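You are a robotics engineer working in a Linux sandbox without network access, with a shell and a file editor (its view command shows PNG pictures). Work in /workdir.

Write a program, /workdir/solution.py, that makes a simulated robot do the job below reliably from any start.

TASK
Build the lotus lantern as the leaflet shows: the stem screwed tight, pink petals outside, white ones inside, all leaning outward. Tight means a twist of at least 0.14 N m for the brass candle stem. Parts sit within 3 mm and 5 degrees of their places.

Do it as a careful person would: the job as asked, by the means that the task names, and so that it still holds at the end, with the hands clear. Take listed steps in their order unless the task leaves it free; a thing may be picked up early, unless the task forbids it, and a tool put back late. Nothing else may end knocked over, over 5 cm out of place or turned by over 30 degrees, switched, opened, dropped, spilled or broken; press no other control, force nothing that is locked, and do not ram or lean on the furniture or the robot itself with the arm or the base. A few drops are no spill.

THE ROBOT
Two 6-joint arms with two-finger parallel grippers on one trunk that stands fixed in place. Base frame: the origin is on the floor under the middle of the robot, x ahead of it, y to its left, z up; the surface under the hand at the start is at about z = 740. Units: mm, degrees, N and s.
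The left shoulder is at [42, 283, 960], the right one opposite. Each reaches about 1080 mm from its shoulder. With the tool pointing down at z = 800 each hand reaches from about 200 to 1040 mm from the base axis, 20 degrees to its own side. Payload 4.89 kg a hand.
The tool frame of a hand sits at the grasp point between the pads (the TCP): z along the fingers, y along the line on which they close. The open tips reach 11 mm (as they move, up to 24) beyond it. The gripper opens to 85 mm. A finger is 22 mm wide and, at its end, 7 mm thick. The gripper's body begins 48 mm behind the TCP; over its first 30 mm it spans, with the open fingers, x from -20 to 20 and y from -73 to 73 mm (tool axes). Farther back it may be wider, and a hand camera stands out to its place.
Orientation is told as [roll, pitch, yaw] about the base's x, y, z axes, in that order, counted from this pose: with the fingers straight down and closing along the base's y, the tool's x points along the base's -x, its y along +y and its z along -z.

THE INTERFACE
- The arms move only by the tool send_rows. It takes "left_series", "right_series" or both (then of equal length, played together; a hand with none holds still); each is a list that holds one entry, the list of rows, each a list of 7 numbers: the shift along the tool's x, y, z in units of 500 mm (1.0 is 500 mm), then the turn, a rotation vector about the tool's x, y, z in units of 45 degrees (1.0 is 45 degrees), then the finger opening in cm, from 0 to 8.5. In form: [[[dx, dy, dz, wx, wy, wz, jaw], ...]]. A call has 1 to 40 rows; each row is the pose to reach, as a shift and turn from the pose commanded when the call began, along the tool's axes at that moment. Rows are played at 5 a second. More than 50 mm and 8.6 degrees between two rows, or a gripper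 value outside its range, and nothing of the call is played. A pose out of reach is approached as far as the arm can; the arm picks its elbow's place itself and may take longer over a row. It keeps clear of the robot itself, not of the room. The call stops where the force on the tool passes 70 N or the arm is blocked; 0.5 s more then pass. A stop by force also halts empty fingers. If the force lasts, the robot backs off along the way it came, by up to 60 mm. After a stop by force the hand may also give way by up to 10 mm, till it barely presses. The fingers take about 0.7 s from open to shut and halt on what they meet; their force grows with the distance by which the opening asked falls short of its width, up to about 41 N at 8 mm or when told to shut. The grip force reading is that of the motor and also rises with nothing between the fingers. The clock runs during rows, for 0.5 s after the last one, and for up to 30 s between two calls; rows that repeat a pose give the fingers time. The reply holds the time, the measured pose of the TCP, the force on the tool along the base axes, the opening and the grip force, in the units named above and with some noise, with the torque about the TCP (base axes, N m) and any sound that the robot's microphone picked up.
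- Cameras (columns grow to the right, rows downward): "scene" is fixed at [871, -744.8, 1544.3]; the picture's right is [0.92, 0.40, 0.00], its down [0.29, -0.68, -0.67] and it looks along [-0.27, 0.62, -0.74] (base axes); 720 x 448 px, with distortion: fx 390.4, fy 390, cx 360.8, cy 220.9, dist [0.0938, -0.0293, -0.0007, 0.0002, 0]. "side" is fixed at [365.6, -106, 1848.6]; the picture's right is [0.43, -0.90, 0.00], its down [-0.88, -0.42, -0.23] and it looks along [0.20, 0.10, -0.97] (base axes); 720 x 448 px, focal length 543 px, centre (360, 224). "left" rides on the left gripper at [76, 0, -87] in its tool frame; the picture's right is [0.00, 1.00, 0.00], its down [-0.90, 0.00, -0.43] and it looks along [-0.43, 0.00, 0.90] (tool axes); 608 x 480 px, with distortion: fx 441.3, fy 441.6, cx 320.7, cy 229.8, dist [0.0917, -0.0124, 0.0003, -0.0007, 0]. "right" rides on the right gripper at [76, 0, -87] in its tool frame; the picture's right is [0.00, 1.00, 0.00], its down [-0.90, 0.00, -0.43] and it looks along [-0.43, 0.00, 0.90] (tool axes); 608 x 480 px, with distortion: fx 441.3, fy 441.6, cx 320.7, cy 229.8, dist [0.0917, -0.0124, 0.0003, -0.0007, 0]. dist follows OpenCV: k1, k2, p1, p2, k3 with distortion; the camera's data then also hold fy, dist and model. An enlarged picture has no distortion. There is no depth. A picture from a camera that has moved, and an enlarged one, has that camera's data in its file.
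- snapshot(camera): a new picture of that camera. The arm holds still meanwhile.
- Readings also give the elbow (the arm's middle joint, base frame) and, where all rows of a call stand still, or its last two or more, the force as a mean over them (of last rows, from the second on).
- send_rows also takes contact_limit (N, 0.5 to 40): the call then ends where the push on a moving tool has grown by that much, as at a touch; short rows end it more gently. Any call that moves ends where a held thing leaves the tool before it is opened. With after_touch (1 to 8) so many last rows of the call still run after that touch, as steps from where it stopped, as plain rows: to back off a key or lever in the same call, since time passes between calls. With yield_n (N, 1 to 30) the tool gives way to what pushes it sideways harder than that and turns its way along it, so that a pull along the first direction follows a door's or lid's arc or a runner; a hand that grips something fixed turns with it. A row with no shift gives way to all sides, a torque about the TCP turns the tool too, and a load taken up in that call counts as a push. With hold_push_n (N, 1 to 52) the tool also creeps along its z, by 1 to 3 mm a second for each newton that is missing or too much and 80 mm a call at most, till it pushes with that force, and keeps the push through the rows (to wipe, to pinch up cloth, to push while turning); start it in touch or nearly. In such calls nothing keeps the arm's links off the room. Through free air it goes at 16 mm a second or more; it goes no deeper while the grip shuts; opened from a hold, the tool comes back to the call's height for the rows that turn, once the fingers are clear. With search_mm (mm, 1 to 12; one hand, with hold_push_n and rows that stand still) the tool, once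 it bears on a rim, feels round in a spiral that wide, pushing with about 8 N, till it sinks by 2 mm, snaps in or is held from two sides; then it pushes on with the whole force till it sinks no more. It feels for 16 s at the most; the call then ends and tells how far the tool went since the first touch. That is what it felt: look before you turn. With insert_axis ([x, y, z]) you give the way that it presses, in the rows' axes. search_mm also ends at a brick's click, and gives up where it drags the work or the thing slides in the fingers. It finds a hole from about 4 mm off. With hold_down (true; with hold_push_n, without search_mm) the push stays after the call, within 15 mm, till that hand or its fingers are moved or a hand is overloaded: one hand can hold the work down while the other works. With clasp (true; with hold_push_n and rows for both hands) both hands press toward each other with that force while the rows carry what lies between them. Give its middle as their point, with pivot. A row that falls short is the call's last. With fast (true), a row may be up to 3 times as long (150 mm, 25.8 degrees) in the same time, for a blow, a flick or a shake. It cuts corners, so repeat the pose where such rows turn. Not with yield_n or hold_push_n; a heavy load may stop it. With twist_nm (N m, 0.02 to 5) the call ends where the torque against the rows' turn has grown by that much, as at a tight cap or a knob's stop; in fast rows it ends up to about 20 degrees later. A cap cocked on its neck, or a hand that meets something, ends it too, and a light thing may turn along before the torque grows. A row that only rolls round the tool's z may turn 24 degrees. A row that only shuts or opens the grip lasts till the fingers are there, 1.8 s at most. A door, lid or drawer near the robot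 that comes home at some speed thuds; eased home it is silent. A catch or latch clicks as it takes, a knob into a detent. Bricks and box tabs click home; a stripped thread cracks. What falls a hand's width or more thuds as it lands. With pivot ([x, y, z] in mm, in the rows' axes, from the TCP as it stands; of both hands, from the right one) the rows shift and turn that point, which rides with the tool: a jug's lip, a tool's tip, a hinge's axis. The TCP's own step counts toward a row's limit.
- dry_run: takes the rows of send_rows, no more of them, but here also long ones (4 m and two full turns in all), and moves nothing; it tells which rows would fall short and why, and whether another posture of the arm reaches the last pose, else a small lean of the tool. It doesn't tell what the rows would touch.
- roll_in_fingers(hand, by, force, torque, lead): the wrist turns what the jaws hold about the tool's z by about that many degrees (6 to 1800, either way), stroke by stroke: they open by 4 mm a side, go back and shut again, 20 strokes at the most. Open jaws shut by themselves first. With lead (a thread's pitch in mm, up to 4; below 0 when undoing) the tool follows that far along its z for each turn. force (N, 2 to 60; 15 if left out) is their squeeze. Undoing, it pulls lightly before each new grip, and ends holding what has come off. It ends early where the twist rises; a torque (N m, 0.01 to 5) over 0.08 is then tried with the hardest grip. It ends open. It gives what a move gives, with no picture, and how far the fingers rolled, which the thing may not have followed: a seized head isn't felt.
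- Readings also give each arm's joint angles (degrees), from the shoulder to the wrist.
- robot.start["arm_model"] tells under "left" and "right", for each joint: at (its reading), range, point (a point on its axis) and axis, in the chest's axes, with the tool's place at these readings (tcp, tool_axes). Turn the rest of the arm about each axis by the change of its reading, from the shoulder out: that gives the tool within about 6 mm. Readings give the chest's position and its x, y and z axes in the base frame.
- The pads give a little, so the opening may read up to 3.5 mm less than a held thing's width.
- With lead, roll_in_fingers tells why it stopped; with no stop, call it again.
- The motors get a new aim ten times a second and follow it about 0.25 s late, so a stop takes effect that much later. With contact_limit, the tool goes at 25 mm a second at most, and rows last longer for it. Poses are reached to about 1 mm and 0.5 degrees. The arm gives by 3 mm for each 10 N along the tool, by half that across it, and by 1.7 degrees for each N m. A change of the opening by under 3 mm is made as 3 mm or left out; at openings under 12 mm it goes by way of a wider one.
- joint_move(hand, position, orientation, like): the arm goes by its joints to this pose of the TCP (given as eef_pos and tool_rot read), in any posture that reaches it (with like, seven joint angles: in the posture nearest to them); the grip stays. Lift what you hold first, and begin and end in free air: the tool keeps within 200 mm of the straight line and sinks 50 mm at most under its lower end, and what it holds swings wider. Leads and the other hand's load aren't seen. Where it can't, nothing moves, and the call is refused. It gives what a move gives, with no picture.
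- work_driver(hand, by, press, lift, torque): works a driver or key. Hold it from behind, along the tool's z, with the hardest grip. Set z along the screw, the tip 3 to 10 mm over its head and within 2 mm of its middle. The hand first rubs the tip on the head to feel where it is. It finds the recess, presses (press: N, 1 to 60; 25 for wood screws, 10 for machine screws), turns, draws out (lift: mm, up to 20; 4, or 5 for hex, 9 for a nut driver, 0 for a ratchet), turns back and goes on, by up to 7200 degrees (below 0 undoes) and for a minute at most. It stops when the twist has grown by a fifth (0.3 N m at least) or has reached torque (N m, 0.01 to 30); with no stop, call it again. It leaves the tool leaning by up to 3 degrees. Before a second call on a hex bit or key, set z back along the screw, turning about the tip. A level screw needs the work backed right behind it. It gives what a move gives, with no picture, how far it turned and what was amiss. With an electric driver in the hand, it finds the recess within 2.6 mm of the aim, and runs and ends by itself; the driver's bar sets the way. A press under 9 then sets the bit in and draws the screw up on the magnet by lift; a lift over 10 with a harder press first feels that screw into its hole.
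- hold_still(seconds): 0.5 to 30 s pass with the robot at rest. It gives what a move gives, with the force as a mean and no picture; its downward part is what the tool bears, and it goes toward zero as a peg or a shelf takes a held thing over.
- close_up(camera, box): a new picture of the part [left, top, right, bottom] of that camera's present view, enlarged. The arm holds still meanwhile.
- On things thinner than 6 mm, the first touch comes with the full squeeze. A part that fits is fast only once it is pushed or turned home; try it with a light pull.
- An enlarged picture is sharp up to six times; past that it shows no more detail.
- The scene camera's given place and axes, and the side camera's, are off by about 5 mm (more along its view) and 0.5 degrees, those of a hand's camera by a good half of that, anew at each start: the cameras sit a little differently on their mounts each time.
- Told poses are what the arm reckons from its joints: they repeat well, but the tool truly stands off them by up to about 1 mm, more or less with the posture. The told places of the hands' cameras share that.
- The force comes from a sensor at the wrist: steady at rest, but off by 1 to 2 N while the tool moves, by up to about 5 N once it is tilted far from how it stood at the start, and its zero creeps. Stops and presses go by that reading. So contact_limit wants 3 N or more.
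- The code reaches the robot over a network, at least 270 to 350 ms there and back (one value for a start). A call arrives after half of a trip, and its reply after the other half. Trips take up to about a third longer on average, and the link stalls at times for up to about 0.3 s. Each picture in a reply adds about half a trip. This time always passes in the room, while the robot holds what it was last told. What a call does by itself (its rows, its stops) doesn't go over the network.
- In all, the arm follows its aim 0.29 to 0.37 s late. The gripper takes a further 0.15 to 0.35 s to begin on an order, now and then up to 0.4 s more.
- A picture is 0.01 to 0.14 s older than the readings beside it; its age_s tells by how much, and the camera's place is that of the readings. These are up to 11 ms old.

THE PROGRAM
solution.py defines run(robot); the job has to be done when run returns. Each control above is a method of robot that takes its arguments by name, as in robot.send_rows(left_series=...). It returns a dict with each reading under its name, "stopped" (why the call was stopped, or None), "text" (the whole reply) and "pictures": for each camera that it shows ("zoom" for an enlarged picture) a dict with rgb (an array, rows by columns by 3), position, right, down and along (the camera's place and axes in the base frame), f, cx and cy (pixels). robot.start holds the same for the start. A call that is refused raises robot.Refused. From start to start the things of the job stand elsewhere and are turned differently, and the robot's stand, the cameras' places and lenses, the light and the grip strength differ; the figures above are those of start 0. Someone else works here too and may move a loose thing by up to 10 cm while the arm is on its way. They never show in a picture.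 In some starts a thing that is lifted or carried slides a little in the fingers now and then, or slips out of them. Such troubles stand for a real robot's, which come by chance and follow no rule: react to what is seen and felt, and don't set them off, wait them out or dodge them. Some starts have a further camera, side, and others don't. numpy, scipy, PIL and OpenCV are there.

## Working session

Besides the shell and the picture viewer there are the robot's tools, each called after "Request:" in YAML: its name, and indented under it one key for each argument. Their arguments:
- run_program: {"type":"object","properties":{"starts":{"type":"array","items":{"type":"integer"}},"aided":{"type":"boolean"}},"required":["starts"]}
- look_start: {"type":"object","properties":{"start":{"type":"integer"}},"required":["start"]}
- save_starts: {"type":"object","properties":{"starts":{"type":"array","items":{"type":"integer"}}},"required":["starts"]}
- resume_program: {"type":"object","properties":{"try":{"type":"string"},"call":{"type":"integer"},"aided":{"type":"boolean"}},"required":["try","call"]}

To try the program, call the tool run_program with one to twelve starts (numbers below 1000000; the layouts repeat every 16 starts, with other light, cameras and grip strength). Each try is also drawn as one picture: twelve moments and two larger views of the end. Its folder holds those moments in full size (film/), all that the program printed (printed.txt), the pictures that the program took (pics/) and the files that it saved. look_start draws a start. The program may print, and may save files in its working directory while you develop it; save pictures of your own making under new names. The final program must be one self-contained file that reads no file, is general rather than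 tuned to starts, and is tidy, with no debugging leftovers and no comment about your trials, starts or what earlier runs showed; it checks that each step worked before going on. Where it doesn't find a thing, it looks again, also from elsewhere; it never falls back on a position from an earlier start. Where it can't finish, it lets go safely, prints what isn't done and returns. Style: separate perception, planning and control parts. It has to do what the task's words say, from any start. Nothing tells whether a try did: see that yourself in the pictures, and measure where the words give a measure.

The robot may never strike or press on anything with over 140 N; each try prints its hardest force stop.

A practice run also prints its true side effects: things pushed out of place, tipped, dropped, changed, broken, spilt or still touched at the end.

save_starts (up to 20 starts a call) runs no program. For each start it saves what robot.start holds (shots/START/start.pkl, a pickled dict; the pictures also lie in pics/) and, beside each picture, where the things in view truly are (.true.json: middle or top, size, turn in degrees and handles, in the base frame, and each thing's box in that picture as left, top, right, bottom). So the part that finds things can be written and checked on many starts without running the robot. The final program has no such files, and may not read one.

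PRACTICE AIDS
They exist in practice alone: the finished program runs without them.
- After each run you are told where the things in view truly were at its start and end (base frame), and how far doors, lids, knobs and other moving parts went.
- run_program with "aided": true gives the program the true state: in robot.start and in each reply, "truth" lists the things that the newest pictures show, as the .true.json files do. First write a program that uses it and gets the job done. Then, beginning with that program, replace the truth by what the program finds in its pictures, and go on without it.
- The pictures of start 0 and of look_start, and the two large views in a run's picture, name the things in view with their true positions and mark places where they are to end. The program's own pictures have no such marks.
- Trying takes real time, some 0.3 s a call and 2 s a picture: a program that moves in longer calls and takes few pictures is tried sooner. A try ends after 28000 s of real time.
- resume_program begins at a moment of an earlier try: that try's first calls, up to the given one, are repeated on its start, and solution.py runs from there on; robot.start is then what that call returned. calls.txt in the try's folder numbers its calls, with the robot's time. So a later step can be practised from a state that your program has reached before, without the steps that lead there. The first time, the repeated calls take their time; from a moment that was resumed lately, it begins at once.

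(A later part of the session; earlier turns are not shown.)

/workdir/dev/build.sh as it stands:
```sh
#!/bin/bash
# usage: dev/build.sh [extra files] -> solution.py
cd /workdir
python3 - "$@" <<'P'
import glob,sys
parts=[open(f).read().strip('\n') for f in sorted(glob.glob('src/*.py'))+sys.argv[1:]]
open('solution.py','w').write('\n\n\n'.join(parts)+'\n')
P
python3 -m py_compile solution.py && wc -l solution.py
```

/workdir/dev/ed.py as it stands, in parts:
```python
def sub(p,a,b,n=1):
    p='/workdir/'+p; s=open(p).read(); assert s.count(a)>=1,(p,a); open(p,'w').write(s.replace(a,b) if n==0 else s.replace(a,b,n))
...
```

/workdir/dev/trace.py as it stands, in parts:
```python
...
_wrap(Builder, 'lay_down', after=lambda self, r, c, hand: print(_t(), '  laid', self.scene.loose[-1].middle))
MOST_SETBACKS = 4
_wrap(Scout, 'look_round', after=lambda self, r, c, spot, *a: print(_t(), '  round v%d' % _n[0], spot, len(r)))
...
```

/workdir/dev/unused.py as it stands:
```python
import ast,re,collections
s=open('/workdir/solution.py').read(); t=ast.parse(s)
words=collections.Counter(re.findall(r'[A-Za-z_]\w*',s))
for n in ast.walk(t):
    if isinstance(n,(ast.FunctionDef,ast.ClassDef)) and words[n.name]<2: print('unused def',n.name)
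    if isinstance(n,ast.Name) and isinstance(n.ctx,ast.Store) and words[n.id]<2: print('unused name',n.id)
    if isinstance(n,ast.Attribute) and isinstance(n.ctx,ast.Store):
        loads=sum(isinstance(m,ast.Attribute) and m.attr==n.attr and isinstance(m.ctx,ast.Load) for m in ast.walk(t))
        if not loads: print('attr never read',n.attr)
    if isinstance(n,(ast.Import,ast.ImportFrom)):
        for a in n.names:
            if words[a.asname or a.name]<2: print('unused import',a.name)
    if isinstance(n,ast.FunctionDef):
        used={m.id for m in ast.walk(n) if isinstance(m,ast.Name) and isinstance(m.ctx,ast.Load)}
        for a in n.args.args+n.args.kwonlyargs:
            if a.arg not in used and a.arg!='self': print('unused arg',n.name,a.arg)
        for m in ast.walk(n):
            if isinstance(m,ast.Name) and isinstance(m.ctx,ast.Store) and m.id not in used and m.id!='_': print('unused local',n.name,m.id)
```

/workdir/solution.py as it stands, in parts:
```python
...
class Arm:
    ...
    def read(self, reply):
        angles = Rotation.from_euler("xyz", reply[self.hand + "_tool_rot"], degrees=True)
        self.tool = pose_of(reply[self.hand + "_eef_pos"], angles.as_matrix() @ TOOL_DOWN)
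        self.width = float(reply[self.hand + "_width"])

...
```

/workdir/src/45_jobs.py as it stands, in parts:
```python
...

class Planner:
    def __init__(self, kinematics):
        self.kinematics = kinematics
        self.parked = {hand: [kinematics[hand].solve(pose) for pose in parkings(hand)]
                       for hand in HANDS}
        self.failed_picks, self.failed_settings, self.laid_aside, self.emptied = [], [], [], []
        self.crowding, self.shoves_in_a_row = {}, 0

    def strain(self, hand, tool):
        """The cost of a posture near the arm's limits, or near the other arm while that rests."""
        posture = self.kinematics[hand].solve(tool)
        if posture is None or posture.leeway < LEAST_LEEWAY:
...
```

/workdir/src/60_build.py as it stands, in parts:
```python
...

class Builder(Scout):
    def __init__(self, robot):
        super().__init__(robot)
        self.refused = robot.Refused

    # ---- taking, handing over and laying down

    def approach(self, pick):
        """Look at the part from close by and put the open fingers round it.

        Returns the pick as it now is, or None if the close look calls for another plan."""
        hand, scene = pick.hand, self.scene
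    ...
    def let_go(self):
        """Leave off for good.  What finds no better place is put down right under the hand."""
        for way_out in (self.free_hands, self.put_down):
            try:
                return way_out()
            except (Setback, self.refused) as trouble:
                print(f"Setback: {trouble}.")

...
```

```bash
cd /workdir && export OMP_NUM_THREADS=1 && cat > /tmp/e.py <<'E'
exec(open('/workdir/dev/ed.py').read())
sub('src/60_build.py','''        self.refused = robot.Refused
''','''        # A picture in which nothing can be made out may end a fit with an error of its own.
        self.troubles = (Setback, robot.Refused, ValueError, cv2.error)
''')
sub('src/60_build.py','except (Setback, self.refused) as trouble:','except self.troubles as trouble:',0)
sub('src/60_build.py','''class Builder(Scout):
    def __init__''','''class Builder(Scout):
    """Carries out the planner's jobs, and checks each of them."""

    def __init__''')
sub('src/45_jobs.py','''class Planner:
    def __init__''','''class Planner:
    """Chooses the jobs.  It remembers what went wrong, so as to try another way next time."""

    def __init__''')
E
python3 /tmp/e.py; dev/build.sh; python3 dev/unused.py; awk 'length>100' solution.py | wc -l; grep -n "print(\|open(\|pickle\|truth\|import " solution.py; grep -n "#" solution.py | grep -v "# ====" | cut -c1-130 | head -70; cp solution.py /tmp/final_v26.py; cp -r src /tmp/src_v26; md5sum solution.py
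```

```text
3086 solution.py
unused arg edges eye
unused arg edges eye
0
10:import itertools
11:from dataclasses import dataclass, field, replace
12:from functools import cached_property, lru_cache
14:import cv2
15:import numpy as np
16:from scipy import ndimage
17:from scipy.optimize import linear_sum_assignment
18:from scipy.spatial import cKDTree
19:from scipy.spatial.distance import cdist
20:from scipy.spatial.transform import Rotation
3017:                print(f"Setback: {trouble}.")
3072:                print(f"Setback: {trouble}.")
3082:        print("The lantern is built.")
3086:    print("Not done:", ", ".join(lacking) or "the last inspection")
26:# Geometry
142:# Models: the robot
150:HALF_VIEW = 0.49                        # tangent of half the height of a hand camera's view
151:SLIM_BOXES = np.array([True, True, False] * 2 + [False] * 5)        # which of gripper_boxes()
272:# Models: the parts
279:SLOT_RING = {"pink": (68.0, 0.0), "white": (44.0, 30.0)}        # radius, angle of the first slot
281:RESTING_LEAN = 4.0                      # a tab has play, so its petal sags outward by this much
326:    RIM, GLASS = 1.27, 1.0                 # radius of the rim, half the thickness of the glass
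330:        self.width = width                 # as the fingers feel it
331:        self.flat, self.propped, self.overturned = rests        # pitches in which it may lie
441:        if self.layer == "blue":           # pale wax against a grey cup
559:SHAPE = {**ROUND, **PETAL}              # in the order of the leaflet
569:# Models: the scene
610:    ground: np.ndarray = None           # outline of an area that is known to be table
683:# Perception: pictures and the fitting of shapes to them
831:    if slope.ndim == 3:                 # any change of colour will do, whichever way
879:    expected: float         # weighted number of the edge points that should show
880:    evidence: float         # and of those that were found in their place
915:# Perception: finding the things on the table
919:SURE, DOUBTFUL = 0.55, 0.48             # the support of a fit that needs no, or a, second thought
1368:# Perception: the whole scene, and second looks at single things
1535:        freer = fit_widely([view], part, hidden)        # glare can mislead it as to the depth
1556:                continue                # it is covered, or has yet to be tightened
1581:# Planning: keeping clear of things on the way
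1584:FAR = 40.0                              # a clearance that is plenty
1790:# Planning: which part next, by which hand and with which grip
1793:FINGER_PLAY = 9.0                       # the fingers come this much wider than the part
1794:RELEASE_PLAY = 6.0                      # and leave it this much wider
1795:LOOK_BACK = 70.0                        # a hand looks at a part from this far before its grip
1796:HOVER = 100.0                           # a petal arrives this high over its seat
1797:TIP_HEIGHT = 0.7                        # of the fingertips over what a part lies on
1798:MOST_LEAN = 48.0                        # of a hand that lays something down
1799:LANTERN_BERTH = 235.0                   # other work is done this far from the lantern's middle
1801:FINGERTIP = 9.0                         # the radius of the shut fingers, as they shove a petal
1944:    source: tuple = None                # the place in the lantern that the part is taken from
2018:    # ---- taking a part
2065:    # ---- setting it in
2183:    # ---- moving it out of the way
2338:    # ---- the order of things
2387:# Control: moving the arms and taking pictures
2391:TOUCH = 4.0                             # N
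2393:DELICATE = ("liner", "tealight")        # held with about half the force
2565:# Control: getting about, and looking over the table
2568:STATIONS = (                            # the cameras' x, left y, right y, z and dip
2573:CALIBRATION_LOOKS = ((0, 64.5, 280), (70, 80, 240), (-70, 55, 240))     # bearing, dip, distance
2724:# Control: building the lantern
2728:TIGHTENING, TIGHT = 0.24, 0.17          # N m: what is asked of the wrist, and what has to be felt
2729:MOST_STEPS, MOST_SETBACKS = 90, 10      # the setbacks count anew after each part that is set
2737:        # A picture in which nothing can be made out may end a fit with an error of its own.
2740:    # ---- taking, handing over and laying down
2855:    # ---- setting parts in
2967:    # ---- the whole job
32474b14f6e962205043c175bfe5d691  solution.py
```

Request:
run_program:
  starts: [5120,5121,5122,5123,5124,5125,5126,5127,5128,5129,5130,5131]

```text
start 5120: the program ran to its end; ended at 1155 s after 498 calls; force stops 0; side effects: none; picture: runs/029_start5120/film.png
truly, at the start (base frame, mm): lantern base middle [703.0, -14.0, 756.0], turned 96.0 degrees; amber glass liner middle [779.0, 142.0, 748.0], turned 57.0 degrees; tall tealight middle [456.0, -327.0, 750.0], turned -15.0 degrees; pink petal middle [661.0, 338.0, 752.0], turned 120.0 degrees; pink petal middle [821.0, 291.0, 742.0], turned -153.0 degrees; pink petal middle [445.0, 22.0, 742.0], turned -72.0 degrees; pink petal middle [466.0, 183.0, 742.0], turned -22.0 degrees; pink petal middle [449.0, 302.0, 742.0], turned 119.0 degrees; pink petal middle [547.0, 342.0, 752.0], turned 118.0 degrees; white petal middle [537.0, 11.0, 746.0], turned -92.0 degrees; white petal middle [467.0, -433.0, 746.0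], turned 84.0 degrees; white petal middle [577.0, -534.0, 746.0], turned 105.0 degrees; white petal middle [767.0, -272.0, 746.0], turned 170.0 degrees; white petal middle [514.0, -105.0, 746.0], turned 7.0 degrees; white petal middle [653.0, -176.0, 746.0], turned 152.0 degrees; brass candle stem middle [451.0, -251.0, 758.0], turned -130.0 degrees
truly, at the end (base frame, mm): lantern base middle [702.0, -15.0, 756.0], turned 93.0 degrees; amber glass liner middle [702.0, -14.0, 802.0], turned 57.0 degrees; tall tealight middle [701.0, -14.0, 810.0], turned -3.0 degrees; pink petal middle [787.0, 41.0, 787.0], turned -57.0 degrees; pink petal middle [793.0, -61.0, 787.0], turned -117.0 degrees; pink petal middle [617.0, -71.0, 787.0], turned 123.0 degrees; pink petal middle [708.0, -117.0, 787.0], turned -177.0 degrees; pink petal middle [611.0, 31.0, 787.0], turned 63.0 degrees; pink petal middle [696.0, 87.0, 787.0], turned 3.0 degrees; white petal middle [670.0, 32.0, 798.0], turned 33.0 degrees; white petal middle [645.0, -18.0, 798.0], turned 93.0 degrees; white petal middle [727.0, 36.0, 798.0], turned -27.0 degrees; white petal middle [759.0, -11.0, 798.0], turned -87.0 degrees; white petal middle [733.0, -63.0, 798.0], turned -147.0 degrees; white petal middle [677.0, -66.0, 798.0], turned 153.0 degrees; brass candle stem middle [702.0, -15.0, 782.0], turned -132.0 degrees
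Setback: the fingers shut to 34 mm on the tealight.
Setback: the fingers shut to 0 mm on the white petal.
The lantern is built.

start 5121: the program ran to its end; ended at 1062 s after 495 calls; force stops 0; side effects: none; picture: runs/029_start5121/film.png
truly, at the start (base frame, mm): lantern base middle [667.0, -20.0, 756.0], turned 39.0 degrees; amber glass liner middle [761.0, 152.0, 748.0], turned -31.0 degrees; tall tealight middle [490.0, 14.0, 750.0], turned 20.0 degrees; pink petal middle [571.0, 356.0, 781.0], turned -90.0 degrees; pink petal middle [459.0, 183.0, 742.0], turned 166.0 degrees; pink petal middle [571.0, 184.0, 781.0], turned -90.0 degrees; pink petal middle [688.0, 419.0, 742.0], turned 54.0 degrees; pink petal middle [468.0, 352.0, 742.0], turned 117.0 degrees; pink petal middle [805.0, 365.0, 742.0], turned -53.0 degrees; white petal middle [666.0, -467.0, 746.0], turned -174.0 degrees; white petal middle [465.0, -248.0, 746.0], turned 162.0 degrees; white petal middle [519.0, -455.0, 746.0], turned 98.0 degrees; white petal middle [451.0, -345.0, 746.0], turned 71.0 degrees; white petal middle [467.0, -49.0, 746.0], turned 90.0 degrees; white petal middle [756.0, -367.0, 746.0], turned -136.0 degrees; brass candle stem middle [487.0, -133.0, 758.0], turned 154.0 degrees
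truly, at the end (base frame, mm): lantern base middle [666.0, -21.0, 756.0], turned 38.0 degrees; amber glass liner middle [667.0, -21.0, 802.0], turned -32.0 degrees; tall tealight middle [666.0, -21.0, 810.0], turned 20.0 degrees; pink petal middle [653.0, 81.0, 787.0], turned 8.0 degrees; pink petal middle [585.0, -83.0, 787.0], turned 128.0 degrees; pink petal middle [680.0, -122.0, 787.0], turned -172.0 degrees; pink petal middle [748.0, 41.0, 787.0], turned -52.0 degrees; pink petal middle [572.0, 18.0, 787.0], turned 68.0 degrees; pink petal middle [761.0, -60.0, 787.0], turned -112.0 degrees; white petal middle [688.0, 32.0, 798.0], turned -22.0 degrees; white petal middle [632.0, 24.0, 798.0], turned 38.0 degrees; white petal middle [645.0, -73.0, 798.0], turned 158.0 degrees; white petal middle [610.0, -28.0, 798.0], turned 98.0 degrees; white petal middle [701.0, -66.0, 798.0], turned -142.0 degrees; white petal middle [723.0, -13.0, 798.0], turned -82.0 degrees; brass candle stem middle [666.0, -21.0, 782.0], turned 154.0 degrees
Setback: the white petal left the right hand.
The lantern is built.

start 5122: the program ran to its end; ended at 1101 s after 470 calls; force stops 0; side effects: none; picture: runs/029_start5122/film.png
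truly, at the start (base frame, mm): lantern base middle [764.0, -13.0, 756.0], turned -89.0 degrees; amber glass liner middle [543.0, 60.0, 748.0], turned 171.0 degrees; tall tealight middle [601.0, -38.0, 750.0], turned 111.0 degrees; pink petal middle [622.0, 377.0, 752.0], turned -157.0 degrees; pink petal middle [727.0, 280.0, 752.0], turned 75.0 degrees; pink petal middle [607.0, 199.0, 781.0], turned -91.0 degrees; pink petal middle [864.0, 396.0, 742.0], turned 30.0 degrees; pink petal middle [497.0, 186.0, 742.0], turned -138.0 degrees; pink petal middle [796.0, 142.0, 742.0], turned 130.0 degrees; white petal middle [873.0, -242.0, 746.0], turned 2.0 degrees; white petal middle [547.0, -261.0, 754.0], turned 113.0 degrees; white petal middle [464.0, -80.0, 745.0], turned -116.0 degrees; white petal middle [811.0, -120.0, 755.0], turned -154.0 degrees; white petal middle [638.0, -161.0, 752.0], turned -17.0 degrees; white petal middle [684.0, -467.0, 746.0], turned -134.0 degrees; brass candle stem middle [461.0, -332.0, 758.0], turned -156.0 degrees
truly, at the end (base frame, mm): lantern base middle [764.0, -13.0, 756.0], turned -91.0 degrees; amber glass liner middle [764.0, -13.0, 802.0], turned 171.0 degrees; tall tealight middle [764.0, -12.0, 810.0], turned 111.0 degrees; pink petal middle [763.0, -115.0, 787.0], turned 179.0 degrees; pink petal middle [765.0, 89.0, 787.0], turned -1.0 degrees; pink petal middle [675.0, -63.0, 787.0], turned 119.0 degrees; pink petal middle [853.0, 37.0, 787.0], turned -61.0 degrees; pink petal middle [676.0, 39.0, 787.0], turned 59.0 degrees; pink petal middle [852.0, -65.0, 787.0], turned -121.0 degrees; white petal middle [793.0, 36.0, 798.0], turned -31.0 degrees; white petal middle [707.0, -12.0, 798.0], turned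 89.0 degrees; white petal middle [736.0, 37.0, 798.0], turned 29.0 degrees; white petal middle [792.0, -62.0, 798.0], turned -151.0 degrees; white petal middle [821.0, -14.0, 798.0], turned -91.0 degrees; white petal middle [735.0, -62.0, 798.0], turned 149.0 degrees; brass candle stem middle [764.0, -13.0, 782.0], turned -155.0 degrees
Setback: the petal can't go in as it is held.
The lantern is built.

start 5123: the program ran to its end; ended at 996 s after 420 calls; force stops 0; side effects: none; picture: runs/029_start5123/film.png
truly, at the start (base frame, mm): lantern base middle [647.0, -65.0, 756.0], turned -90.0 degrees; amber glass liner middle [484.0, -10.0, 748.0], turned 127.0 degrees; tall tealight middle [555.0, 64.0, 750.0], turned -69.0 degrees; pink petal middle [571.0, 306.0, 781.0], turned -90.0 degrees; pink petal middle [463.0, 338.0, 742.0], turned 123.0 degrees; pink petal middle [536.0, 230.0, 752.0], turned -62.0 degrees; pink petal middle [774.0, 349.0, 742.0], turned -7.0 degrees; pink petal middle [781.0, 249.0, 742.0], turned 180.0 degrees; pink petal middle [699.0, 125.0, 752.0], turned 28.0 degrees; white petal middle [472.0, -100.0, 746.0], turned 97.0 degrees; white petal middle [440.0, -181.0, 746.0], turned -92.0 degrees; white petal middle [544.0, -539.0, 746.0], turned -94.0 degrees; white petal middle [498.0, -272.0, 746.0], turned -107.0 degrees; white petal middle [762.0, -362.0, 792.0], turned -86.0 degrees; white petal middle [643.0, -232.0, 751.0], turned -27.0 degrees; brass candle stem middle [510.0, -393.0, 758.0], turned 23.0 degrees
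truly, at the end (base frame, mm): lantern base middle [647.0, -65.0, 756.0], turned -92.0 degrees; amber glass liner middle [647.0, -65.0, 802.0], turned 127.0 degrees; tall tealight middle [647.0, -65.0, 810.0], turned -68.0 degrees; pink petal middle [644.0, -167.0, 787.0], turned 178.0 degrees; pink petal middle [560.0, -11.0, 787.0], turned 58.0 degrees; pink petal middle [557.0, -113.0, 787.0], turned 118.0 degrees; pink petal middle [737.0, -17.0, 787.0], turned -62.0 degrees; pink petal middle [733.0, -118.0, 787.0], turned -122.0 degrees; pink petal middle [650.0, 37.0, 787.0], turned -2.0 degrees; white petal middle [620.0, -14.0, 798.0], turned 28.0 degrees; white petal middle [590.0, -63.0, 798.0], turned 88.0 degrees; white petal middle [676.0, -16.0, 798.0], turned -32.0 degrees; white petal middle [616.0, -113.0, 798.0], turned 148.0 degrees; white petal middle [673.0, -115.0, 798.0], turned -152.0 degrees; white petal middle [703.0, -66.0, 798.0], turned -92.0 degrees; brass candle stem middle [647.0, -65.0, 782.0], turned 23.0 degrees
The lantern is built.

start 5124: the program ran to its end; ended at 1015 s after 436 calls; force stops 0; side effects: none; picture: runs/029_start5124/film.png
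truly, at the start (base frame, mm): lantern base middle [547.0, -115.0, 756.0], turned -90.0 degrees; amber glass liner middle [328.0, 65.0, 748.0], turned 98.0 degrees; tall tealight middle [536.0, -249.0, 750.0], turned 5.0 degrees; pink petal middle [356.0, 178.0, 742.0], turned -106.0 degrees; pink petal middle [640.0, 72.0, 742.0], turned -3.0 degrees; pink petal middle [471.0, 84.0, 781.0], turned -90.0 degrees; pink petal middle [523.0, 262.0, 753.0], turned 138.0 degrees; pink petal middle [359.0, 294.0, 742.0], turned -10.0 degrees; pink petal middle [370.0, -108.0, 742.0], turned -81.0 degrees; white petal middle [398.0, -535.0, 746.0], turned 54.0 degrees; white petal middle [352.0, -411.0, 746.0], turned 8.0 degrees; white petal middle [311.0, -196.0, 745.0], turned -118.0 degrees; white petal middle [443.0, -240.0, 746.0], turned -94.0 degrees; white petal middle [687.0, -466.0, 746.0], turned -4.0 degrees; white petal middle [365.0, -308.0, 746.0], turned -85.0 degrees; brass candle stem middle [410.0, -10.0, 758.0], turned 100.0 degrees
truly, at the end (base frame, mm): lantern base middle [547.0, -115.0, 756.0], turned -92.0 degrees; amber glass liner middle [547.0, -115.0, 802.0], turned 98.0 degrees; tall tealight middle [547.0, -116.0, 810.0], turned 6.0 degrees; pink petal middle [456.0, -162.0, 787.0], turned 118.0 degrees; pink petal middle [637.0, -68.0, 787.0], turned -62.0 degrees; pink petal middle [542.0, -217.0, 787.0], turned 178.0 degrees; pink petal middle [633.0, -170.0, 787.0], turned -122.0 degrees; pink petal middle [551.0, -13.0, 787.0], turned -2.0 degrees; pink petal middle [461.0, -60.0, 787.0], turned 58.0 degrees; white petal middle [516.0, -163.0, 798.0], turned 148.0 degrees; white petal middle [573.0, -166.0, 798.0], turned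 -152.0 degrees; white petal middle [490.0, -113.0, 798.0], turned 88.0 degrees; white petal middle [521.0, -65.0, 798.0], turned 28.0 degrees; white petal middle [603.0, -118.0, 798.0], turned -92.0 degrees; white petal middle [577.0, -67.0, 798.0], turned -32.0 degrees; brass candle stem middle [547.0, -115.0, 782.0], turned 100.0 degrees
The lantern is built.

start 5125: the program ran to its end; ended at 1070 s after 453 calls; force stops 0; side effects: none; picture: runs/029_start5125/film.png
truly, at the start (base frame, mm): lantern base middle [596.0, -88.0, 756.0], turned -90.0 degrees; amber glass liner middle [425.0, 10.0, 748.0], turned -35.0 degrees; tall tealight middle [321.0, -198.0, 750.0], turned -9.0 degrees; pink petal middle [656.0, 91.0, 742.0], turned 3.0 degrees; pink petal middle [417.0, 289.0, 744.0], turned -54.0 degrees; pink petal middle [709.0, 300.0, 742.0], turned -49.0 degrees; pink petal middle [531.0, 279.0, 752.0], turned 138.0 degrees; pink petal middle [332.0, -23.0, 742.0], turned 15.0 degrees; pink petal middle [371.0, 128.0, 742.0], turned -175.0 degrees; white petal middle [572.0, -238.0, 746.0], turned -151.0 degrees; white petal middle [357.0, -301.0, 746.0], turned -109.0 degrees; white petal middle [450.0, -464.0, 792.0], turned -90.0 degrees; white petal middle [692.0, -382.0, 746.0], turned 120.0 degrees; white petal middle [365.0, -477.0, 746.0], turned 35.0 degrees; brass candle stem middle [443.0, -152.0, 758.0], turned 41.0 degrees; slotted board middle [512.0, -390.0, 749.0], turned -90.0 degrees
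truly, at the end (base frame, mm): lantern base middle [596.0, -88.0, 756.0], turned -91.0 degrees; amber glass liner middle [596.0, -88.0, 802.0], turned -36.0 degrees; tall tealight middle [597.0, -88.0, 810.0], turned -9.0 degrees; pink petal middle [686.0, -40.0, 787.0], turned -61.0 degrees; pink petal middle [594.0, -191.0, 787.0], turned 179.0 degrees; pink petal middle [684.0, -141.0, 787.0], turned -121.0 degrees; pink petal middle [599.0, 14.0, 787.0], turned -1.0 degrees; pink petal middle [509.0, -35.0, 787.0], turned 59.0 degrees; pink petal middle [507.0, -138.0, 787.0], turned 119.0 degrees; white petal middle [569.0, -39.0, 798.0], turned 29.0 degrees; white petal middle [539.0, -87.0, 798.0], turned 89.0 degrees; white petal middle [624.0, -138.0, 798.0], turned -151.0 degrees; white petal middle [626.0, -40.0, 798.0], turned -31.0 degrees; white petal middle [566.0, -137.0, 798.0], turned 149.0 degrees; white petal middle [653.0, -90.0, 798.0], turned -91.0 degrees; brass candle stem middle [596.0, -88.0, 782.0], turned 42.0 degrees
The lantern is built.

start 5126: the program ran to its end; ended at 1050 s after 445 calls; force stops 0; side effects: none; picture: runs/029_start5126/film.png
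truly, at the start (base frame, mm): lantern base middle [556.0, -104.0, 756.0], turned 99.0 degrees; amber glass liner middle [392.0, -7.0, 748.0], turned 107.0 degrees; tall tealight middle [383.0, -97.0, 750.0], turned 8.0 degrees; pink petal middle [573.0, 324.0, 752.0], turned -161.0 degrees; pink petal middle [410.0, 327.0, 752.0], turned -133.0 degrees; pink petal middle [402.0, 138.0, 752.0], turned -69.0 degrees; pink petal middle [360.0, 231.0, 742.0], turned -101.0 degrees; pink petal middle [717.0, 259.0, 742.0], turned 26.0 degrees; pink petal middle [632.0, 55.0, 742.0], turned -40.0 degrees; white petal middle [543.0, 57.0, 746.0], turned 13.0 degrees; white petal middle [327.0, -358.0, 746.0], turned 89.0 degrees; white petal middle [578.0, -502.0, 746.0], turned -93.0 degrees; white petal middle [321.0, -308.0, 746.0], turned -25.0 degrees; white petal middle [384.0, -489.0, 746.0], turned -148.0 degrees; white petal middle [389.0, -343.0, 746.0], turned 177.0 degrees; brass candle stem middle [387.0, -178.0, 758.0], turned 80.0 degrees
truly, at the end (base frame, mm): lantern base middle [556.0, -105.0, 756.0], turned 95.0 degrees; amber glass liner middle [556.0, -105.0, 802.0], turned 107.0 degrees; tall tealight middle [555.0, -105.0, 810.0], turned 8.0 degrees; pink petal middle [547.0, -3.0, 787.0], turned 5.0 degrees; pink petal middle [565.0, -206.0, 787.0], turned -175.0 degrees; pink petal middle [463.0, -62.0, 787.0], turned 65.0 degrees; pink petal middle [473.0, -164.0, 787.0], turned 125.0 degrees; pink petal middle [649.0, -147.0, 787.0], turned -115.0 degrees; pink petal middle [639.0, -46.0, 787.0], turned -55.0 degrees; white petal middle [523.0, -58.0, 798.0], turned 35.0 degrees; white petal middle [589.0, -151.0, 798.0], turned -145.0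 degrees; white petal middle [612.0, -99.0, 798.0], turned -85.0 degrees; white petal middle [532.0, -156.0, 798.0], turned 155.0 degrees; white petal middle [580.0, -53.0, 798.0], turned -25.0 degrees; white petal middle [499.0, -109.0, 798.0], turned 95.0 degrees; brass candle stem middle [556.0, -105.0, 782.0], turned 80.0 degrees
The lantern is built.

start 5127: the program ran to its end; ended at 1562 s after 717 calls; force stops 0; side effects: none; picture: runs/029_start5127/film.png
truly, at the start (base frame, mm): lantern base middle [547.0, 35.0, 756.0], turned -90.0 degrees; amber glass liner middle [415.0, 103.0, 748.0], turned 93.0 degrees; tall tealight middle [354.0, 37.0, 750.0], turned -100.0 degrees; pink petal middle [527.0, 457.0, 742.0], turned 79.0 degrees; pink petal middle [365.0, 317.0, 742.0], turned -43.0 degrees; pink petal middle [506.0, 192.0, 752.0], turned -44.0 degrees; pink petal middle [674.0, 434.0, 742.0], turned -19.0 degrees; pink petal middle [649.0, 295.0, 742.0], turned 157.0 degrees; pink petal middle [627.0, 193.0, 742.0], turned -179.0 degrees; white petal middle [537.0, -420.0, 746.0], turned -122.0 degrees; white petal middle [316.0, -133.0, 746.0], turned 176.0 degrees; white petal middle [364.0, -155.0, 746.0], turned -102.0 degrees; white petal middle [363.0, -298.0, 746.0], turned 153.0 degrees; white petal middle [338.0, -233.0, 746.0], turned 113.0 degrees; white petal middle [632.0, -128.0, 746.0], turned -1.0 degrees; brass candle stem middle [392.0, -58.0, 758.0], turned -6.0 degrees
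truly, at the end (base frame, mm): lantern base middle [546.0, 35.0, 756.0], turned -92.0 degrees; amber glass liner middle [546.0, 35.0, 802.0], turned 93.0 degrees; tall tealight middle [547.0, 35.0, 810.0], turned -100.0 degrees; pink petal middle [456.0, -13.0, 787.0], turned 118.0 degrees; pink petal middle [542.0, -67.0, 787.0], turned 178.0 degrees; pink petal middle [551.0, 137.0, 787.0], turned -2.0 degrees; pink petal middle [637.0, 82.0, 787.0], turned -62.0 degrees; pink petal middle [460.0, 89.0, 787.0], turned 58.0 degrees; pink petal middle [633.0, -19.0, 787.0], turned -122.0 degrees; white petal middle [603.0, 33.0, 798.0], turned -92.0 degrees; white petal middle [490.0, 38.0, 798.0], turned 88.0 degrees; white petal middle [576.0, 83.0, 798.0], turned -32.0 degrees; white petal middle [573.0, -15.0, 798.0], turned -152.0 degrees; white petal middle [516.0, -13.0, 798.0], turned 148.0 degrees; white petal middle [520.0, 86.0, 798.0], turned 28.0 degrees; brass candle stem middle [546.0, 35.0, 782.0], turned -6.0 degrees
Setback: the petal doesn't go into its slot.
Setback: the petal doesn't go into its slot.
Setback: the fingers shut to 0 mm on the white petal.
Setback: stopped in row 4 (right hand): the held thing left the tool; the commanded pose is now the measured one.
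The lantern is built.

start 5128: the program ran to its end; ended at 1086 s after 463 calls; force stops 0; side effects: none; picture: runs/029_start5128/film.png
truly, at the start (base frame, mm): lantern base middle [717.0, 26.0, 756.0], turned 7.0 degrees; amber glass liner middle [563.0, 93.0, 748.0], turned -153.0 degrees; tall tealight middle [524.0, -9.0, 750.0], turned 98.0 degrees; pink petal middle [581.0, 294.0, 752.0], turned -68.0 degrees; pink petal middle [483.0, 275.0, 742.0], turned -169.0 degrees; pink petal middle [865.0, 257.0, 742.0], turned -178.0 degrees; pink petal middle [905.0, 358.0, 742.0], turned -88.0 degrees; pink petal middle [726.0, 270.0, 781.0], turned -90.0 degrees; pink petal middle [530.0, 180.0, 742.0], turned 0.0 degrees; white petal middle [462.0, -182.0, 746.0], turned -128.0 degrees; white petal middle [515.0, -216.0, 750.0], turned -55.0 degrees; white petal middle [636.0, -113.0, 746.0], turned -152.0 degrees; white petal middle [610.0, -483.0, 746.0], turned 119.0 degrees; white petal middle [486.0, -369.0, 746.0], turned 7.0 degrees; white petal middle [808.0, -112.0, 746.0], turned 97.0 degrees; brass candle stem middle [531.0, -87.0, 758.0], turned -100.0 degrees
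truly, at the end (base frame, mm): lantern base middle [717.0, 25.0, 756.0], turned 5.0 degrees; amber glass liner middle [717.0, 25.0, 802.0], turned -153.0 degrees; tall tealight middle [717.0, 25.0, 810.0], turned 98.0 degrees; pink petal middle [657.0, 108.0, 787.0], turned 35.0 degrees; pink petal middle [615.0, 16.0, 787.0], turned 95.0 degrees; pink petal middle [818.0, 35.0, 787.0], turned -85.0 degrees; pink petal middle [775.0, -58.0, 787.0], turned -145.0 degrees; pink petal middle [759.0, 118.0, 787.0], turned -25.0 degrees; pink petal middle [674.0, -68.0, 787.0], turned 155.0 degrees; white petal middle [722.0, -31.0, 798.0], turned -175.0 degrees; white petal middle [769.0, 2.0, 798.0], turned -115.0 degrees; white petal middle [670.0, -8.0, 798.0], turned 125.0 degrees; white petal middle [763.0, 58.0, 798.0], turned -55.0 degrees; white petal middle [712.0, 82.0, 798.0], turned 5.0 degrees; white petal middle [665.0, 49.0, 798.0], turned 65.0 degrees; brass candle stem middle [717.0, 25.0, 782.0], turned -99.0 degrees
Setback: the fingers shut to 0 mm on the white petal.
The lantern is built.

start 5129: the program ran to its end; ended at 1070 s after 464 calls; force stops 0; side effects: none; picture: runs/029_start5129/film.png
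truly, at the start (base frame, mm): lantern base middle [638.0, -85.0, 756.0], turned 178.0 degrees; amber glass liner middle [496.0, -106.0, 748.0], turned 131.0 degrees; tall tealight middle [501.0, 112.0, 750.0], turned 45.0 degrees; pink petal middle [513.0, 289.0, 742.0], turned 122.0 degrees; pink petal middle [615.0, 156.0, 781.0], turned -93.0 degrees; pink petal middle [611.0, 70.0, 781.0], turned -93.0 degrees; pink petal middle [819.0, 46.0, 742.0], turned -129.0 degrees; pink petal middle [647.0, 238.0, 753.0], turned 156.0 degrees; pink petal middle [491.0, 23.0, 742.0], turned -156.0 degrees; white petal middle [533.0, -474.0, 752.0], turned 101.0 degrees; white petal middle [896.0, -336.0, 746.0], turned -83.0 degrees; white petal middle [509.0, -398.0, 746.0], turned -154.0 degrees; white petal middle [511.0, -282.0, 746.0], turned -162.0 degrees; white petal middle [578.0, -568.0, 746.0], turned 81.0 degrees; white petal middle [736.0, -226.0, 746.0], turned 78.0 degrees; brass candle stem middle [602.0, -234.0, 758.0], turned -151.0 degrees
truly, at the end (base frame, mm): lantern base middle [638.0, -85.0, 756.0], turned 176.0 degrees; amber glass liner middle [637.0, -85.0, 802.0], turned 130.0 degrees; tall tealight middle [637.0, -86.0, 810.0], turned 45.0 degrees; pink petal middle [580.0, -169.0, 787.0], turned 146.0 degrees; pink petal middle [682.0, -177.0, 787.0], turned -154.0 degrees; pink petal middle [594.0, 7.0, 787.0], turned 26.0 degrees; pink petal middle [740.0, -93.0, 787.0], turned -94.0 degrees; pink petal middle [696.0, -1.0, 787.0], turned -34.0 degrees; pink petal middle [536.0, -77.0, 787.0], turned 86.0 degrees; white petal middle [587.0, -109.0, 798.0], turned 116.0 degrees; white petal middle [689.0, -61.0, 798.0], turned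 -64.0 degrees; white petal middle [642.0, -28.0, 798.0], turned -4.0 degrees; white petal middle [591.0, -53.0, 798.0], turned 56.0 degrees; white petal middle [633.0, -142.0, 798.0], turned 176.0 degrees; white petal middle [685.0, -117.0, 798.0], turned -124.0 degrees; brass candle stem middle [638.0, -85.0, 782.0], turned -151.0 degrees
Setback: the white petal doesn't sit in the right hand as it should.
The lantern is built.

start 5130: the program ran to its end; ended at 971 s after 409 calls; force stops 0; side effects: none; picture: runs/029_start5130/film.png
truly, at the start (base frame, mm): lantern base middle [701.0, -135.0, 756.0], turned 91.0 degrees; amber glass liner middle [469.0, 131.0, 748.0], turned 60.0 degrees; tall tealight middle [558.0, -22.0, 750.0], turned 72.0 degrees; pink petal middle [592.0, 306.0, 752.0], turned -161.0 degrees; pink petal middle [469.0, 328.0, 742.0], turned -92.0 degrees; pink petal middle [579.0, 126.0, 752.0], turned -22.0 degrees; pink petal middle [701.0, 333.0, 753.0], turned -174.0 degrees; pink petal middle [771.0, 231.0, 752.0], turned 180.0 degrees; pink petal middle [723.0, 63.0, 742.0], turned 58.0 degrees; white petal middle [467.0, -310.0, 746.0], turned 1.0 degrees; white petal middle [772.0, -516.0, 746.0], turned -53.0 degrees; white petal middle [486.0, -389.0, 752.0], turned 100.0 degrees; white petal middle [775.0, -320.0, 746.0], turned -60.0 degrees; white petal middle [597.0, -555.0, 746.0], turned 16.0 degrees; white petal middle [552.0, -149.0, 746.0], turned 133.0 degrees; brass candle stem middle [433.0, -108.0, 758.0], turned -142.0 degrees
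truly, at the end (base frame, mm): lantern base middle [700.0, -136.0, 756.0], turned 90.0 degrees; amber glass liner middle [701.0, -135.0, 802.0], turned 60.0 degrees; tall tealight middle [700.0, -135.0, 810.0], turned 71.0 degrees; pink petal middle [701.0, -238.0, 787.0], turned -180.0 degrees; pink petal middle [700.0, -33.0, 787.0], turned 0.0 degrees; pink petal middle [612.0, -187.0, 787.0], turned 120.0 degrees; pink petal middle [789.0, -186.0, 787.0], turned -120.0 degrees; pink petal middle [789.0, -84.0, 787.0], turned -60.0 degrees; pink petal middle [612.0, -85.0, 787.0], turned 60.0 degrees; white petal middle [729.0, -185.0, 798.0], turned -150.0 degrees; white petal middle [672.0, -87.0, 798.0], turned 30.0 degrees; white petal middle [672.0, -185.0, 798.0], turned 150.0 degrees; white petal middle [729.0, -86.0, 798.0], turned -30.0 degrees; white petal middle [644.0, -136.0, 798.0], turned 90.0 degrees; white petal middle [757.0, -136.0, 798.0], turned -90.0 degrees; brass candle stem middle [700.0, -136.0, 782.0], turned -140.0 degrees
The lantern is built.

start 5131: the program ran to its end; ended at 972 s after 442 calls; force stops 0; side effects: none; picture: runs/029_start5131/film.png
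truly, at the start (base frame, mm): lantern base middle [641.0, 31.0, 756.0], turned -21.0 degrees; amber glass liner middle [479.0, 183.0, 748.0], turned -139.0 degrees; tall tealight middle [438.0, 15.0, 750.0], turned 46.0 degrees; pink petal middle [599.0, 388.0, 752.0], turned 163.0 degrees; pink petal middle [391.0, 235.0, 742.0], turned -151.0 degrees; pink petal middle [597.0, 195.0, 781.0], turned -96.0 degrees; pink petal middle [798.0, 343.0, 742.0], turned -119.0 degrees; pink petal middle [447.0, 341.0, 742.0], turned 20.0 degrees; pink petal middle [727.0, 218.0, 752.0], turned 28.0 degrees; white petal middle [498.0, -148.0, 746.0], turned 139.0 degrees; white petal middle [494.0, -437.0, 746.0], turned 96.0 degrees; white petal middle [393.0, -178.0, 746.0], turned 12.0 degrees; white petal middle [418.0, -313.0, 746.0], turned 96.0 degrees; white petal middle [602.0, -450.0, 746.0], turned 87.0 degrees; white petal middle [605.0, -364.0, 792.0], turned -90.0 degrees; brass candle stem middle [397.0, -67.0, 758.0], turned 67.0 degrees
truly, at the end (base frame, mm): lantern base middle [641.0, 31.0, 756.0], turned -23.0 degrees; amber glass liner middle [641.0, 31.0, 802.0], turned -139.0 degrees; tall tealight middle [641.0, 31.0, 810.0], turned 46.0 degrees; pink petal middle [653.0, -70.0, 787.0], turned -173.0 degrees; pink petal middle [547.0, 71.0, 787.0], turned 67.0 degrees; pink petal middle [629.0, 133.0, 787.0], turned 7.0 degrees; pink petal middle [735.0, -8.0, 787.0], turned -113.0 degrees; pink petal middle [559.0, -30.0, 787.0], turned 127.0 degrees; pink petal middle [723.0, 93.0, 787.0], turned -53.0 degrees; white petal middle [607.0, 77.0, 798.0], turned 37.0 degrees; white petal middle [619.0, -21.0, 798.0], turned 157.0 degrees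; white petal middle [584.0, 24.0, 798.0], turned 97.0 degrees; white petal middle [663.0, 84.0, 798.0], turned -23.0 degrees; white petal middle [697.0, 39.0, 798.0], turned -83.0 degrees; white petal middle [675.0, -14.0, 798.0], turned -143.0 degrees; brass candle stem middle [641.0, 31.0, 782.0], turned 67.0 degrees
The lantern is built.
```

```bash
cd /workdir && sed -i 's/^MOST_SETBACKS = 4/MOST_SETBACKS = 6/' dev/trace.py && dev/build.sh dev/trace.py
```

```text
3162 solution.py
```

Request:
run_program:
  starts: [5127,5129,5122,5128]
  aided: true

```text
start 5127: the program ran to its end; ended at 1342 s after 596 calls; force stops 0; side effects: none; picture: runs/030_start5127/film.png
truly, at the start (base frame, mm): lantern base middle [547.0, 35.0, 756.0], turned -90.0 degrees; amber glass liner middle [415.0, 103.0, 748.0], turned 93.0 degrees; tall tealight middle [354.0, 37.0, 750.0], turned -100.0 degrees; pink petal middle [527.0, 457.0, 742.0], turned 79.0 degrees; pink petal middle [365.0, 317.0, 742.0], turned -43.0 degrees; pink petal middle [506.0, 192.0, 752.0], turned -44.0 degrees; pink petal middle [674.0, 434.0, 742.0], turned -19.0 degrees; pink petal middle [649.0, 295.0, 742.0], turned 157.0 degrees; pink petal middle [627.0, 193.0, 742.0], turned -179.0 degrees; white petal middle [537.0, -420.0, 746.0], turned -122.0 degrees; white petal middle [316.0, -133.0, 746.0], turned 176.0 degrees; white petal middle [364.0, -155.0, 746.0], turned -102.0 degrees; white petal middle [363.0, -298.0, 746.0], turned 153.0 degrees; white petal middle [338.0, -233.0, 746.0], turned 113.0 degrees; white petal middle [632.0, -128.0, 746.0], turned -1.0 degrees; brass candle stem middle [392.0, -58.0, 758.0], turned -6.0 degrees
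truly, at the end (base frame, mm): lantern base middle [547.0, 35.0, 756.0], turned -93.0 degrees; amber glass liner middle [547.0, 35.0, 802.0], turned 93.0 degrees; tall tealight middle [547.0, 34.0, 810.0], turned -100.0 degrees; pink petal middle [461.0, 91.0, 787.0], turned 57.0 degrees; pink petal middle [456.0, -11.0, 787.0], turned 117.0 degrees; pink petal middle [553.0, 137.0, 787.0], turned -3.0 degrees; pink petal middle [638.0, 81.0, 787.0], turned -63.0 degrees; pink petal middle [541.0, -67.0, 787.0], turned 177.0 degrees; pink petal middle [632.0, -20.0, 787.0], turned -123.0 degrees; white petal middle [604.0, 32.0, 798.0], turned -93.0 degrees; white petal middle [490.0, 39.0, 798.0], turned 87.0 degrees; white petal middle [578.0, 83.0, 798.0], turned -33.0 degrees; white petal middle [572.0, -16.0, 798.0], turned -153.0 degrees; white petal middle [516.0, -13.0, 798.0], turned 147.0 degrees; white petal middle [521.0, 86.0, 798.0], turned 27.0 degrees; brass candle stem middle [547.0, 35.0, 782.0], turned -7.0 degrees
 675 Setback: the petal doesn't go into its slot.
1342 The lantern is built.

start 5129: the program ran to its end; ended at 1095 s after 475 calls; force stops 0; side effects: none; picture: runs/030_start5129/film.png
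truly, at the start (base frame, mm): lantern base middle [638.0, -85.0, 756.0], turned 178.0 degrees; amber glass liner middle [496.0, -106.0, 748.0], turned 131.0 degrees; tall tealight middle [501.0, 112.0, 750.0], turned 45.0 degrees; pink petal middle [513.0, 289.0, 742.0], turned 122.0 degrees; pink petal middle [615.0, 156.0, 781.0], turned -93.0 degrees; pink petal middle [611.0, 70.0, 781.0], turned -93.0 degrees; pink petal middle [819.0, 46.0, 742.0], turned -129.0 degrees; pink petal middle [647.0, 238.0, 753.0], turned 156.0 degrees; pink petal middle [491.0, 23.0, 742.0], turned -156.0 degrees; white petal middle [533.0, -474.0, 752.0], turned 101.0 degrees; white petal middle [896.0, -336.0, 746.0], turned -83.0 degrees; white petal middle [509.0, -398.0, 746.0], turned -154.0 degrees; white petal middle [511.0, -282.0, 746.0], turned -162.0 degrees; white petal middle [578.0, -568.0, 746.0], turned 81.0 degrees; white petal middle [736.0, -226.0, 746.0], turned 78.0 degrees; brass candle stem middle [602.0, -234.0, 758.0], turned -151.0 degrees
truly, at the end (base frame, mm): lantern base middle [638.0, -86.0, 756.0], turned 173.0 degrees; amber glass liner middle [637.0, -86.0, 802.0], turned 131.0 degrees; tall tealight middle [637.0, -86.0, 810.0], turned 45.0 degrees; pink petal middle [536.0, -73.0, 787.0], turned 83.0 degrees; pink petal middle [677.0, -180.0, 787.0], turned -157.0 degrees; pink petal middle [598.0, 9.0, 787.0], turned 23.0 degrees; pink petal middle [739.0, -98.0, 787.0], turned -97.0 degrees; pink petal middle [699.0, -4.0, 787.0], turned -37.0 degrees; pink petal middle [576.0, -167.0, 787.0], turned 143.0 degrees; white petal middle [645.0, -29.0, 798.0], turned -7.0 degrees; white petal middle [690.0, -63.0, 798.0], turned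 -67.0 degrees; white petal middle [585.0, -108.0, 798.0], turned 113.0 degrees; white petal middle [592.0, -51.0, 798.0], turned 53.0 degrees; white petal middle [631.0, -142.0, 798.0], turned 173.0 degrees; white petal middle [683.0, -120.0, 798.0], turned -127.0 degrees; brass candle stem middle [638.0, -86.0, 782.0], turned -156.0 degrees
 266 Setback: the white petal left the right hand.
1095 The lantern is built.

start 5122: the program ran to its end; ended at 1538 s after 656 calls; force stops 0; side effects: none; picture: runs/030_start5122/film.png
truly, at the start (base frame, mm): lantern base middle [764.0, -13.0, 756.0], turned -89.0 degrees; amber glass liner middle [543.0, 60.0, 748.0], turned 171.0 degrees; tall tealight middle [601.0, -38.0, 750.0], turned 111.0 degrees; pink petal middle [622.0, 377.0, 752.0], turned -157.0 degrees; pink petal middle [727.0, 280.0, 752.0], turned 75.0 degrees; pink petal middle [607.0, 199.0, 781.0], turned -91.0 degrees; pink petal middle [864.0, 396.0, 742.0], turned 30.0 degrees; pink petal middle [497.0, 186.0, 742.0], turned -138.0 degrees; pink petal middle [796.0, 142.0, 742.0], turned 130.0 degrees; white petal middle [873.0, -242.0, 746.0], turned 2.0 degrees; white petal middle [547.0, -261.0, 754.0], turned 113.0 degrees; white petal middle [464.0, -80.0, 745.0], turned -116.0 degrees; white petal middle [811.0, -120.0, 755.0], turned -154.0 degrees; white petal middle [638.0, -161.0, 752.0], turned -17.0 degrees; white petal middle [684.0, -467.0, 746.0], turned -134.0 degrees; brass candle stem middle [461.0, -332.0, 758.0], turned -156.0 degrees
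truly, at the end (base frame, mm): lantern base middle [764.0, -12.0, 756.0], turned -90.0 degrees; amber glass liner middle [764.0, -13.0, 802.0], turned 171.0 degrees; tall tealight middle [763.0, -13.0, 810.0], turned 111.0 degrees; pink petal middle [764.0, -114.0, 787.0], turned 180.0 degrees; pink petal middle [765.0, 90.0, 787.0], turned 0.0 degrees; pink petal middle [675.0, -63.0, 787.0], turned 120.0 degrees; pink petal middle [853.0, 38.0, 787.0], turned -60.0 degrees; pink petal middle [676.0, 39.0, 787.0], turned 60.0 degrees; pink petal middle [852.0, -64.0, 787.0], turned -120.0 degrees; white petal middle [792.0, 37.0, 798.0], turned -30.0 degrees; white petal middle [707.0, -12.0, 798.0], turned 90.0 degrees; white petal middle [736.0, 37.0, 798.0], turned 30.0 degrees; white petal middle [821.0, -13.0, 798.0], turned -90.0 degrees; white petal middle [792.0, -62.0, 798.0], turned -150.0 degrees; white petal middle [735.0, -61.0, 798.0], turned 150.0 degrees; brass candle stem middle [764.0, -12.0, 782.0], turned -155.0 degrees
 481 Setback: the pink petal left the left hand.
 709 Setback: the white petal left the left hand.
 850 Setback: the fingers shut to 0 mm on the white petal.
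1087 Setback: the petal can't go in as it is held.
1397 Setback: the white petal left the right hand.
1538 The lantern is built.

start 5128: the program ran to its end; ended at 1108 s after 471 calls; force stops 0; side effects: none; picture: runs/030_start5128/film.png
truly, at the start (base frame, mm): lantern base middle [717.0, 26.0, 756.0], turned 7.0 degrees; amber glass liner middle [563.0, 93.0, 748.0], turned -153.0 degrees; tall tealight middle [524.0, -9.0, 750.0], turned 98.0 degrees; pink petal middle [581.0, 294.0, 752.0], turned -68.0 degrees; pink petal middle [483.0, 275.0, 742.0], turned -169.0 degrees; pink petal middle [865.0, 257.0, 742.0], turned -178.0 degrees; pink petal middle [905.0, 358.0, 742.0], turned -88.0 degrees; pink petal middle [726.0, 270.0, 781.0], turned -90.0 degrees; pink petal middle [530.0, 180.0, 742.0], turned 0.0 degrees; white petal middle [462.0, -182.0, 746.0], turned -128.0 degrees; white petal middle [515.0, -216.0, 750.0], turned -55.0 degrees; white petal middle [636.0, -113.0, 746.0], turned -152.0 degrees; white petal middle [610.0, -483.0, 746.0], turned 119.0 degrees; white petal middle [486.0, -369.0, 746.0], turned 7.0 degrees; white petal middle [808.0, -112.0, 746.0], turned 97.0 degrees; brass candle stem middle [531.0, -87.0, 758.0], turned -100.0 degrees
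truly, at the end (base frame, mm): lantern base middle [717.0, 25.0, 756.0], turned 5.0 degrees; amber glass liner middle [717.0, 25.0, 802.0], turned -153.0 degrees; tall tealight middle [717.0, 25.0, 810.0], turned 98.0 degrees; pink petal middle [658.0, 108.0, 787.0], turned 35.0 degrees; pink petal middle [615.0, 15.0, 787.0], turned 95.0 degrees; pink petal middle [819.0, 35.0, 787.0], turned -85.0 degrees; pink petal middle [776.0, -58.0, 787.0], turned -145.0 degrees; pink petal middle [759.0, 118.0, 787.0], turned -25.0 degrees; pink petal middle [674.0, -68.0, 787.0], turned 155.0 degrees; white petal middle [722.0, -32.0, 798.0], turned -175.0 degrees; white petal middle [768.0, 1.0, 798.0], turned -115.0 degrees; white petal middle [671.0, -8.0, 798.0], turned 125.0 degrees; white petal middle [763.0, 58.0, 798.0], turned -55.0 degrees; white petal middle [711.0, 82.0, 798.0], turned 5.0 degrees; white petal middle [665.0, 49.0, 798.0], turned 65.0 degrees; brass candle stem middle [717.0, 25.0, 782.0], turned -99.0 degrees
 874 Setback: stopped in row 1 (right hand): the held thing left the tool; the commanded pose is now the measured one.
1108 The lantern is built.
```

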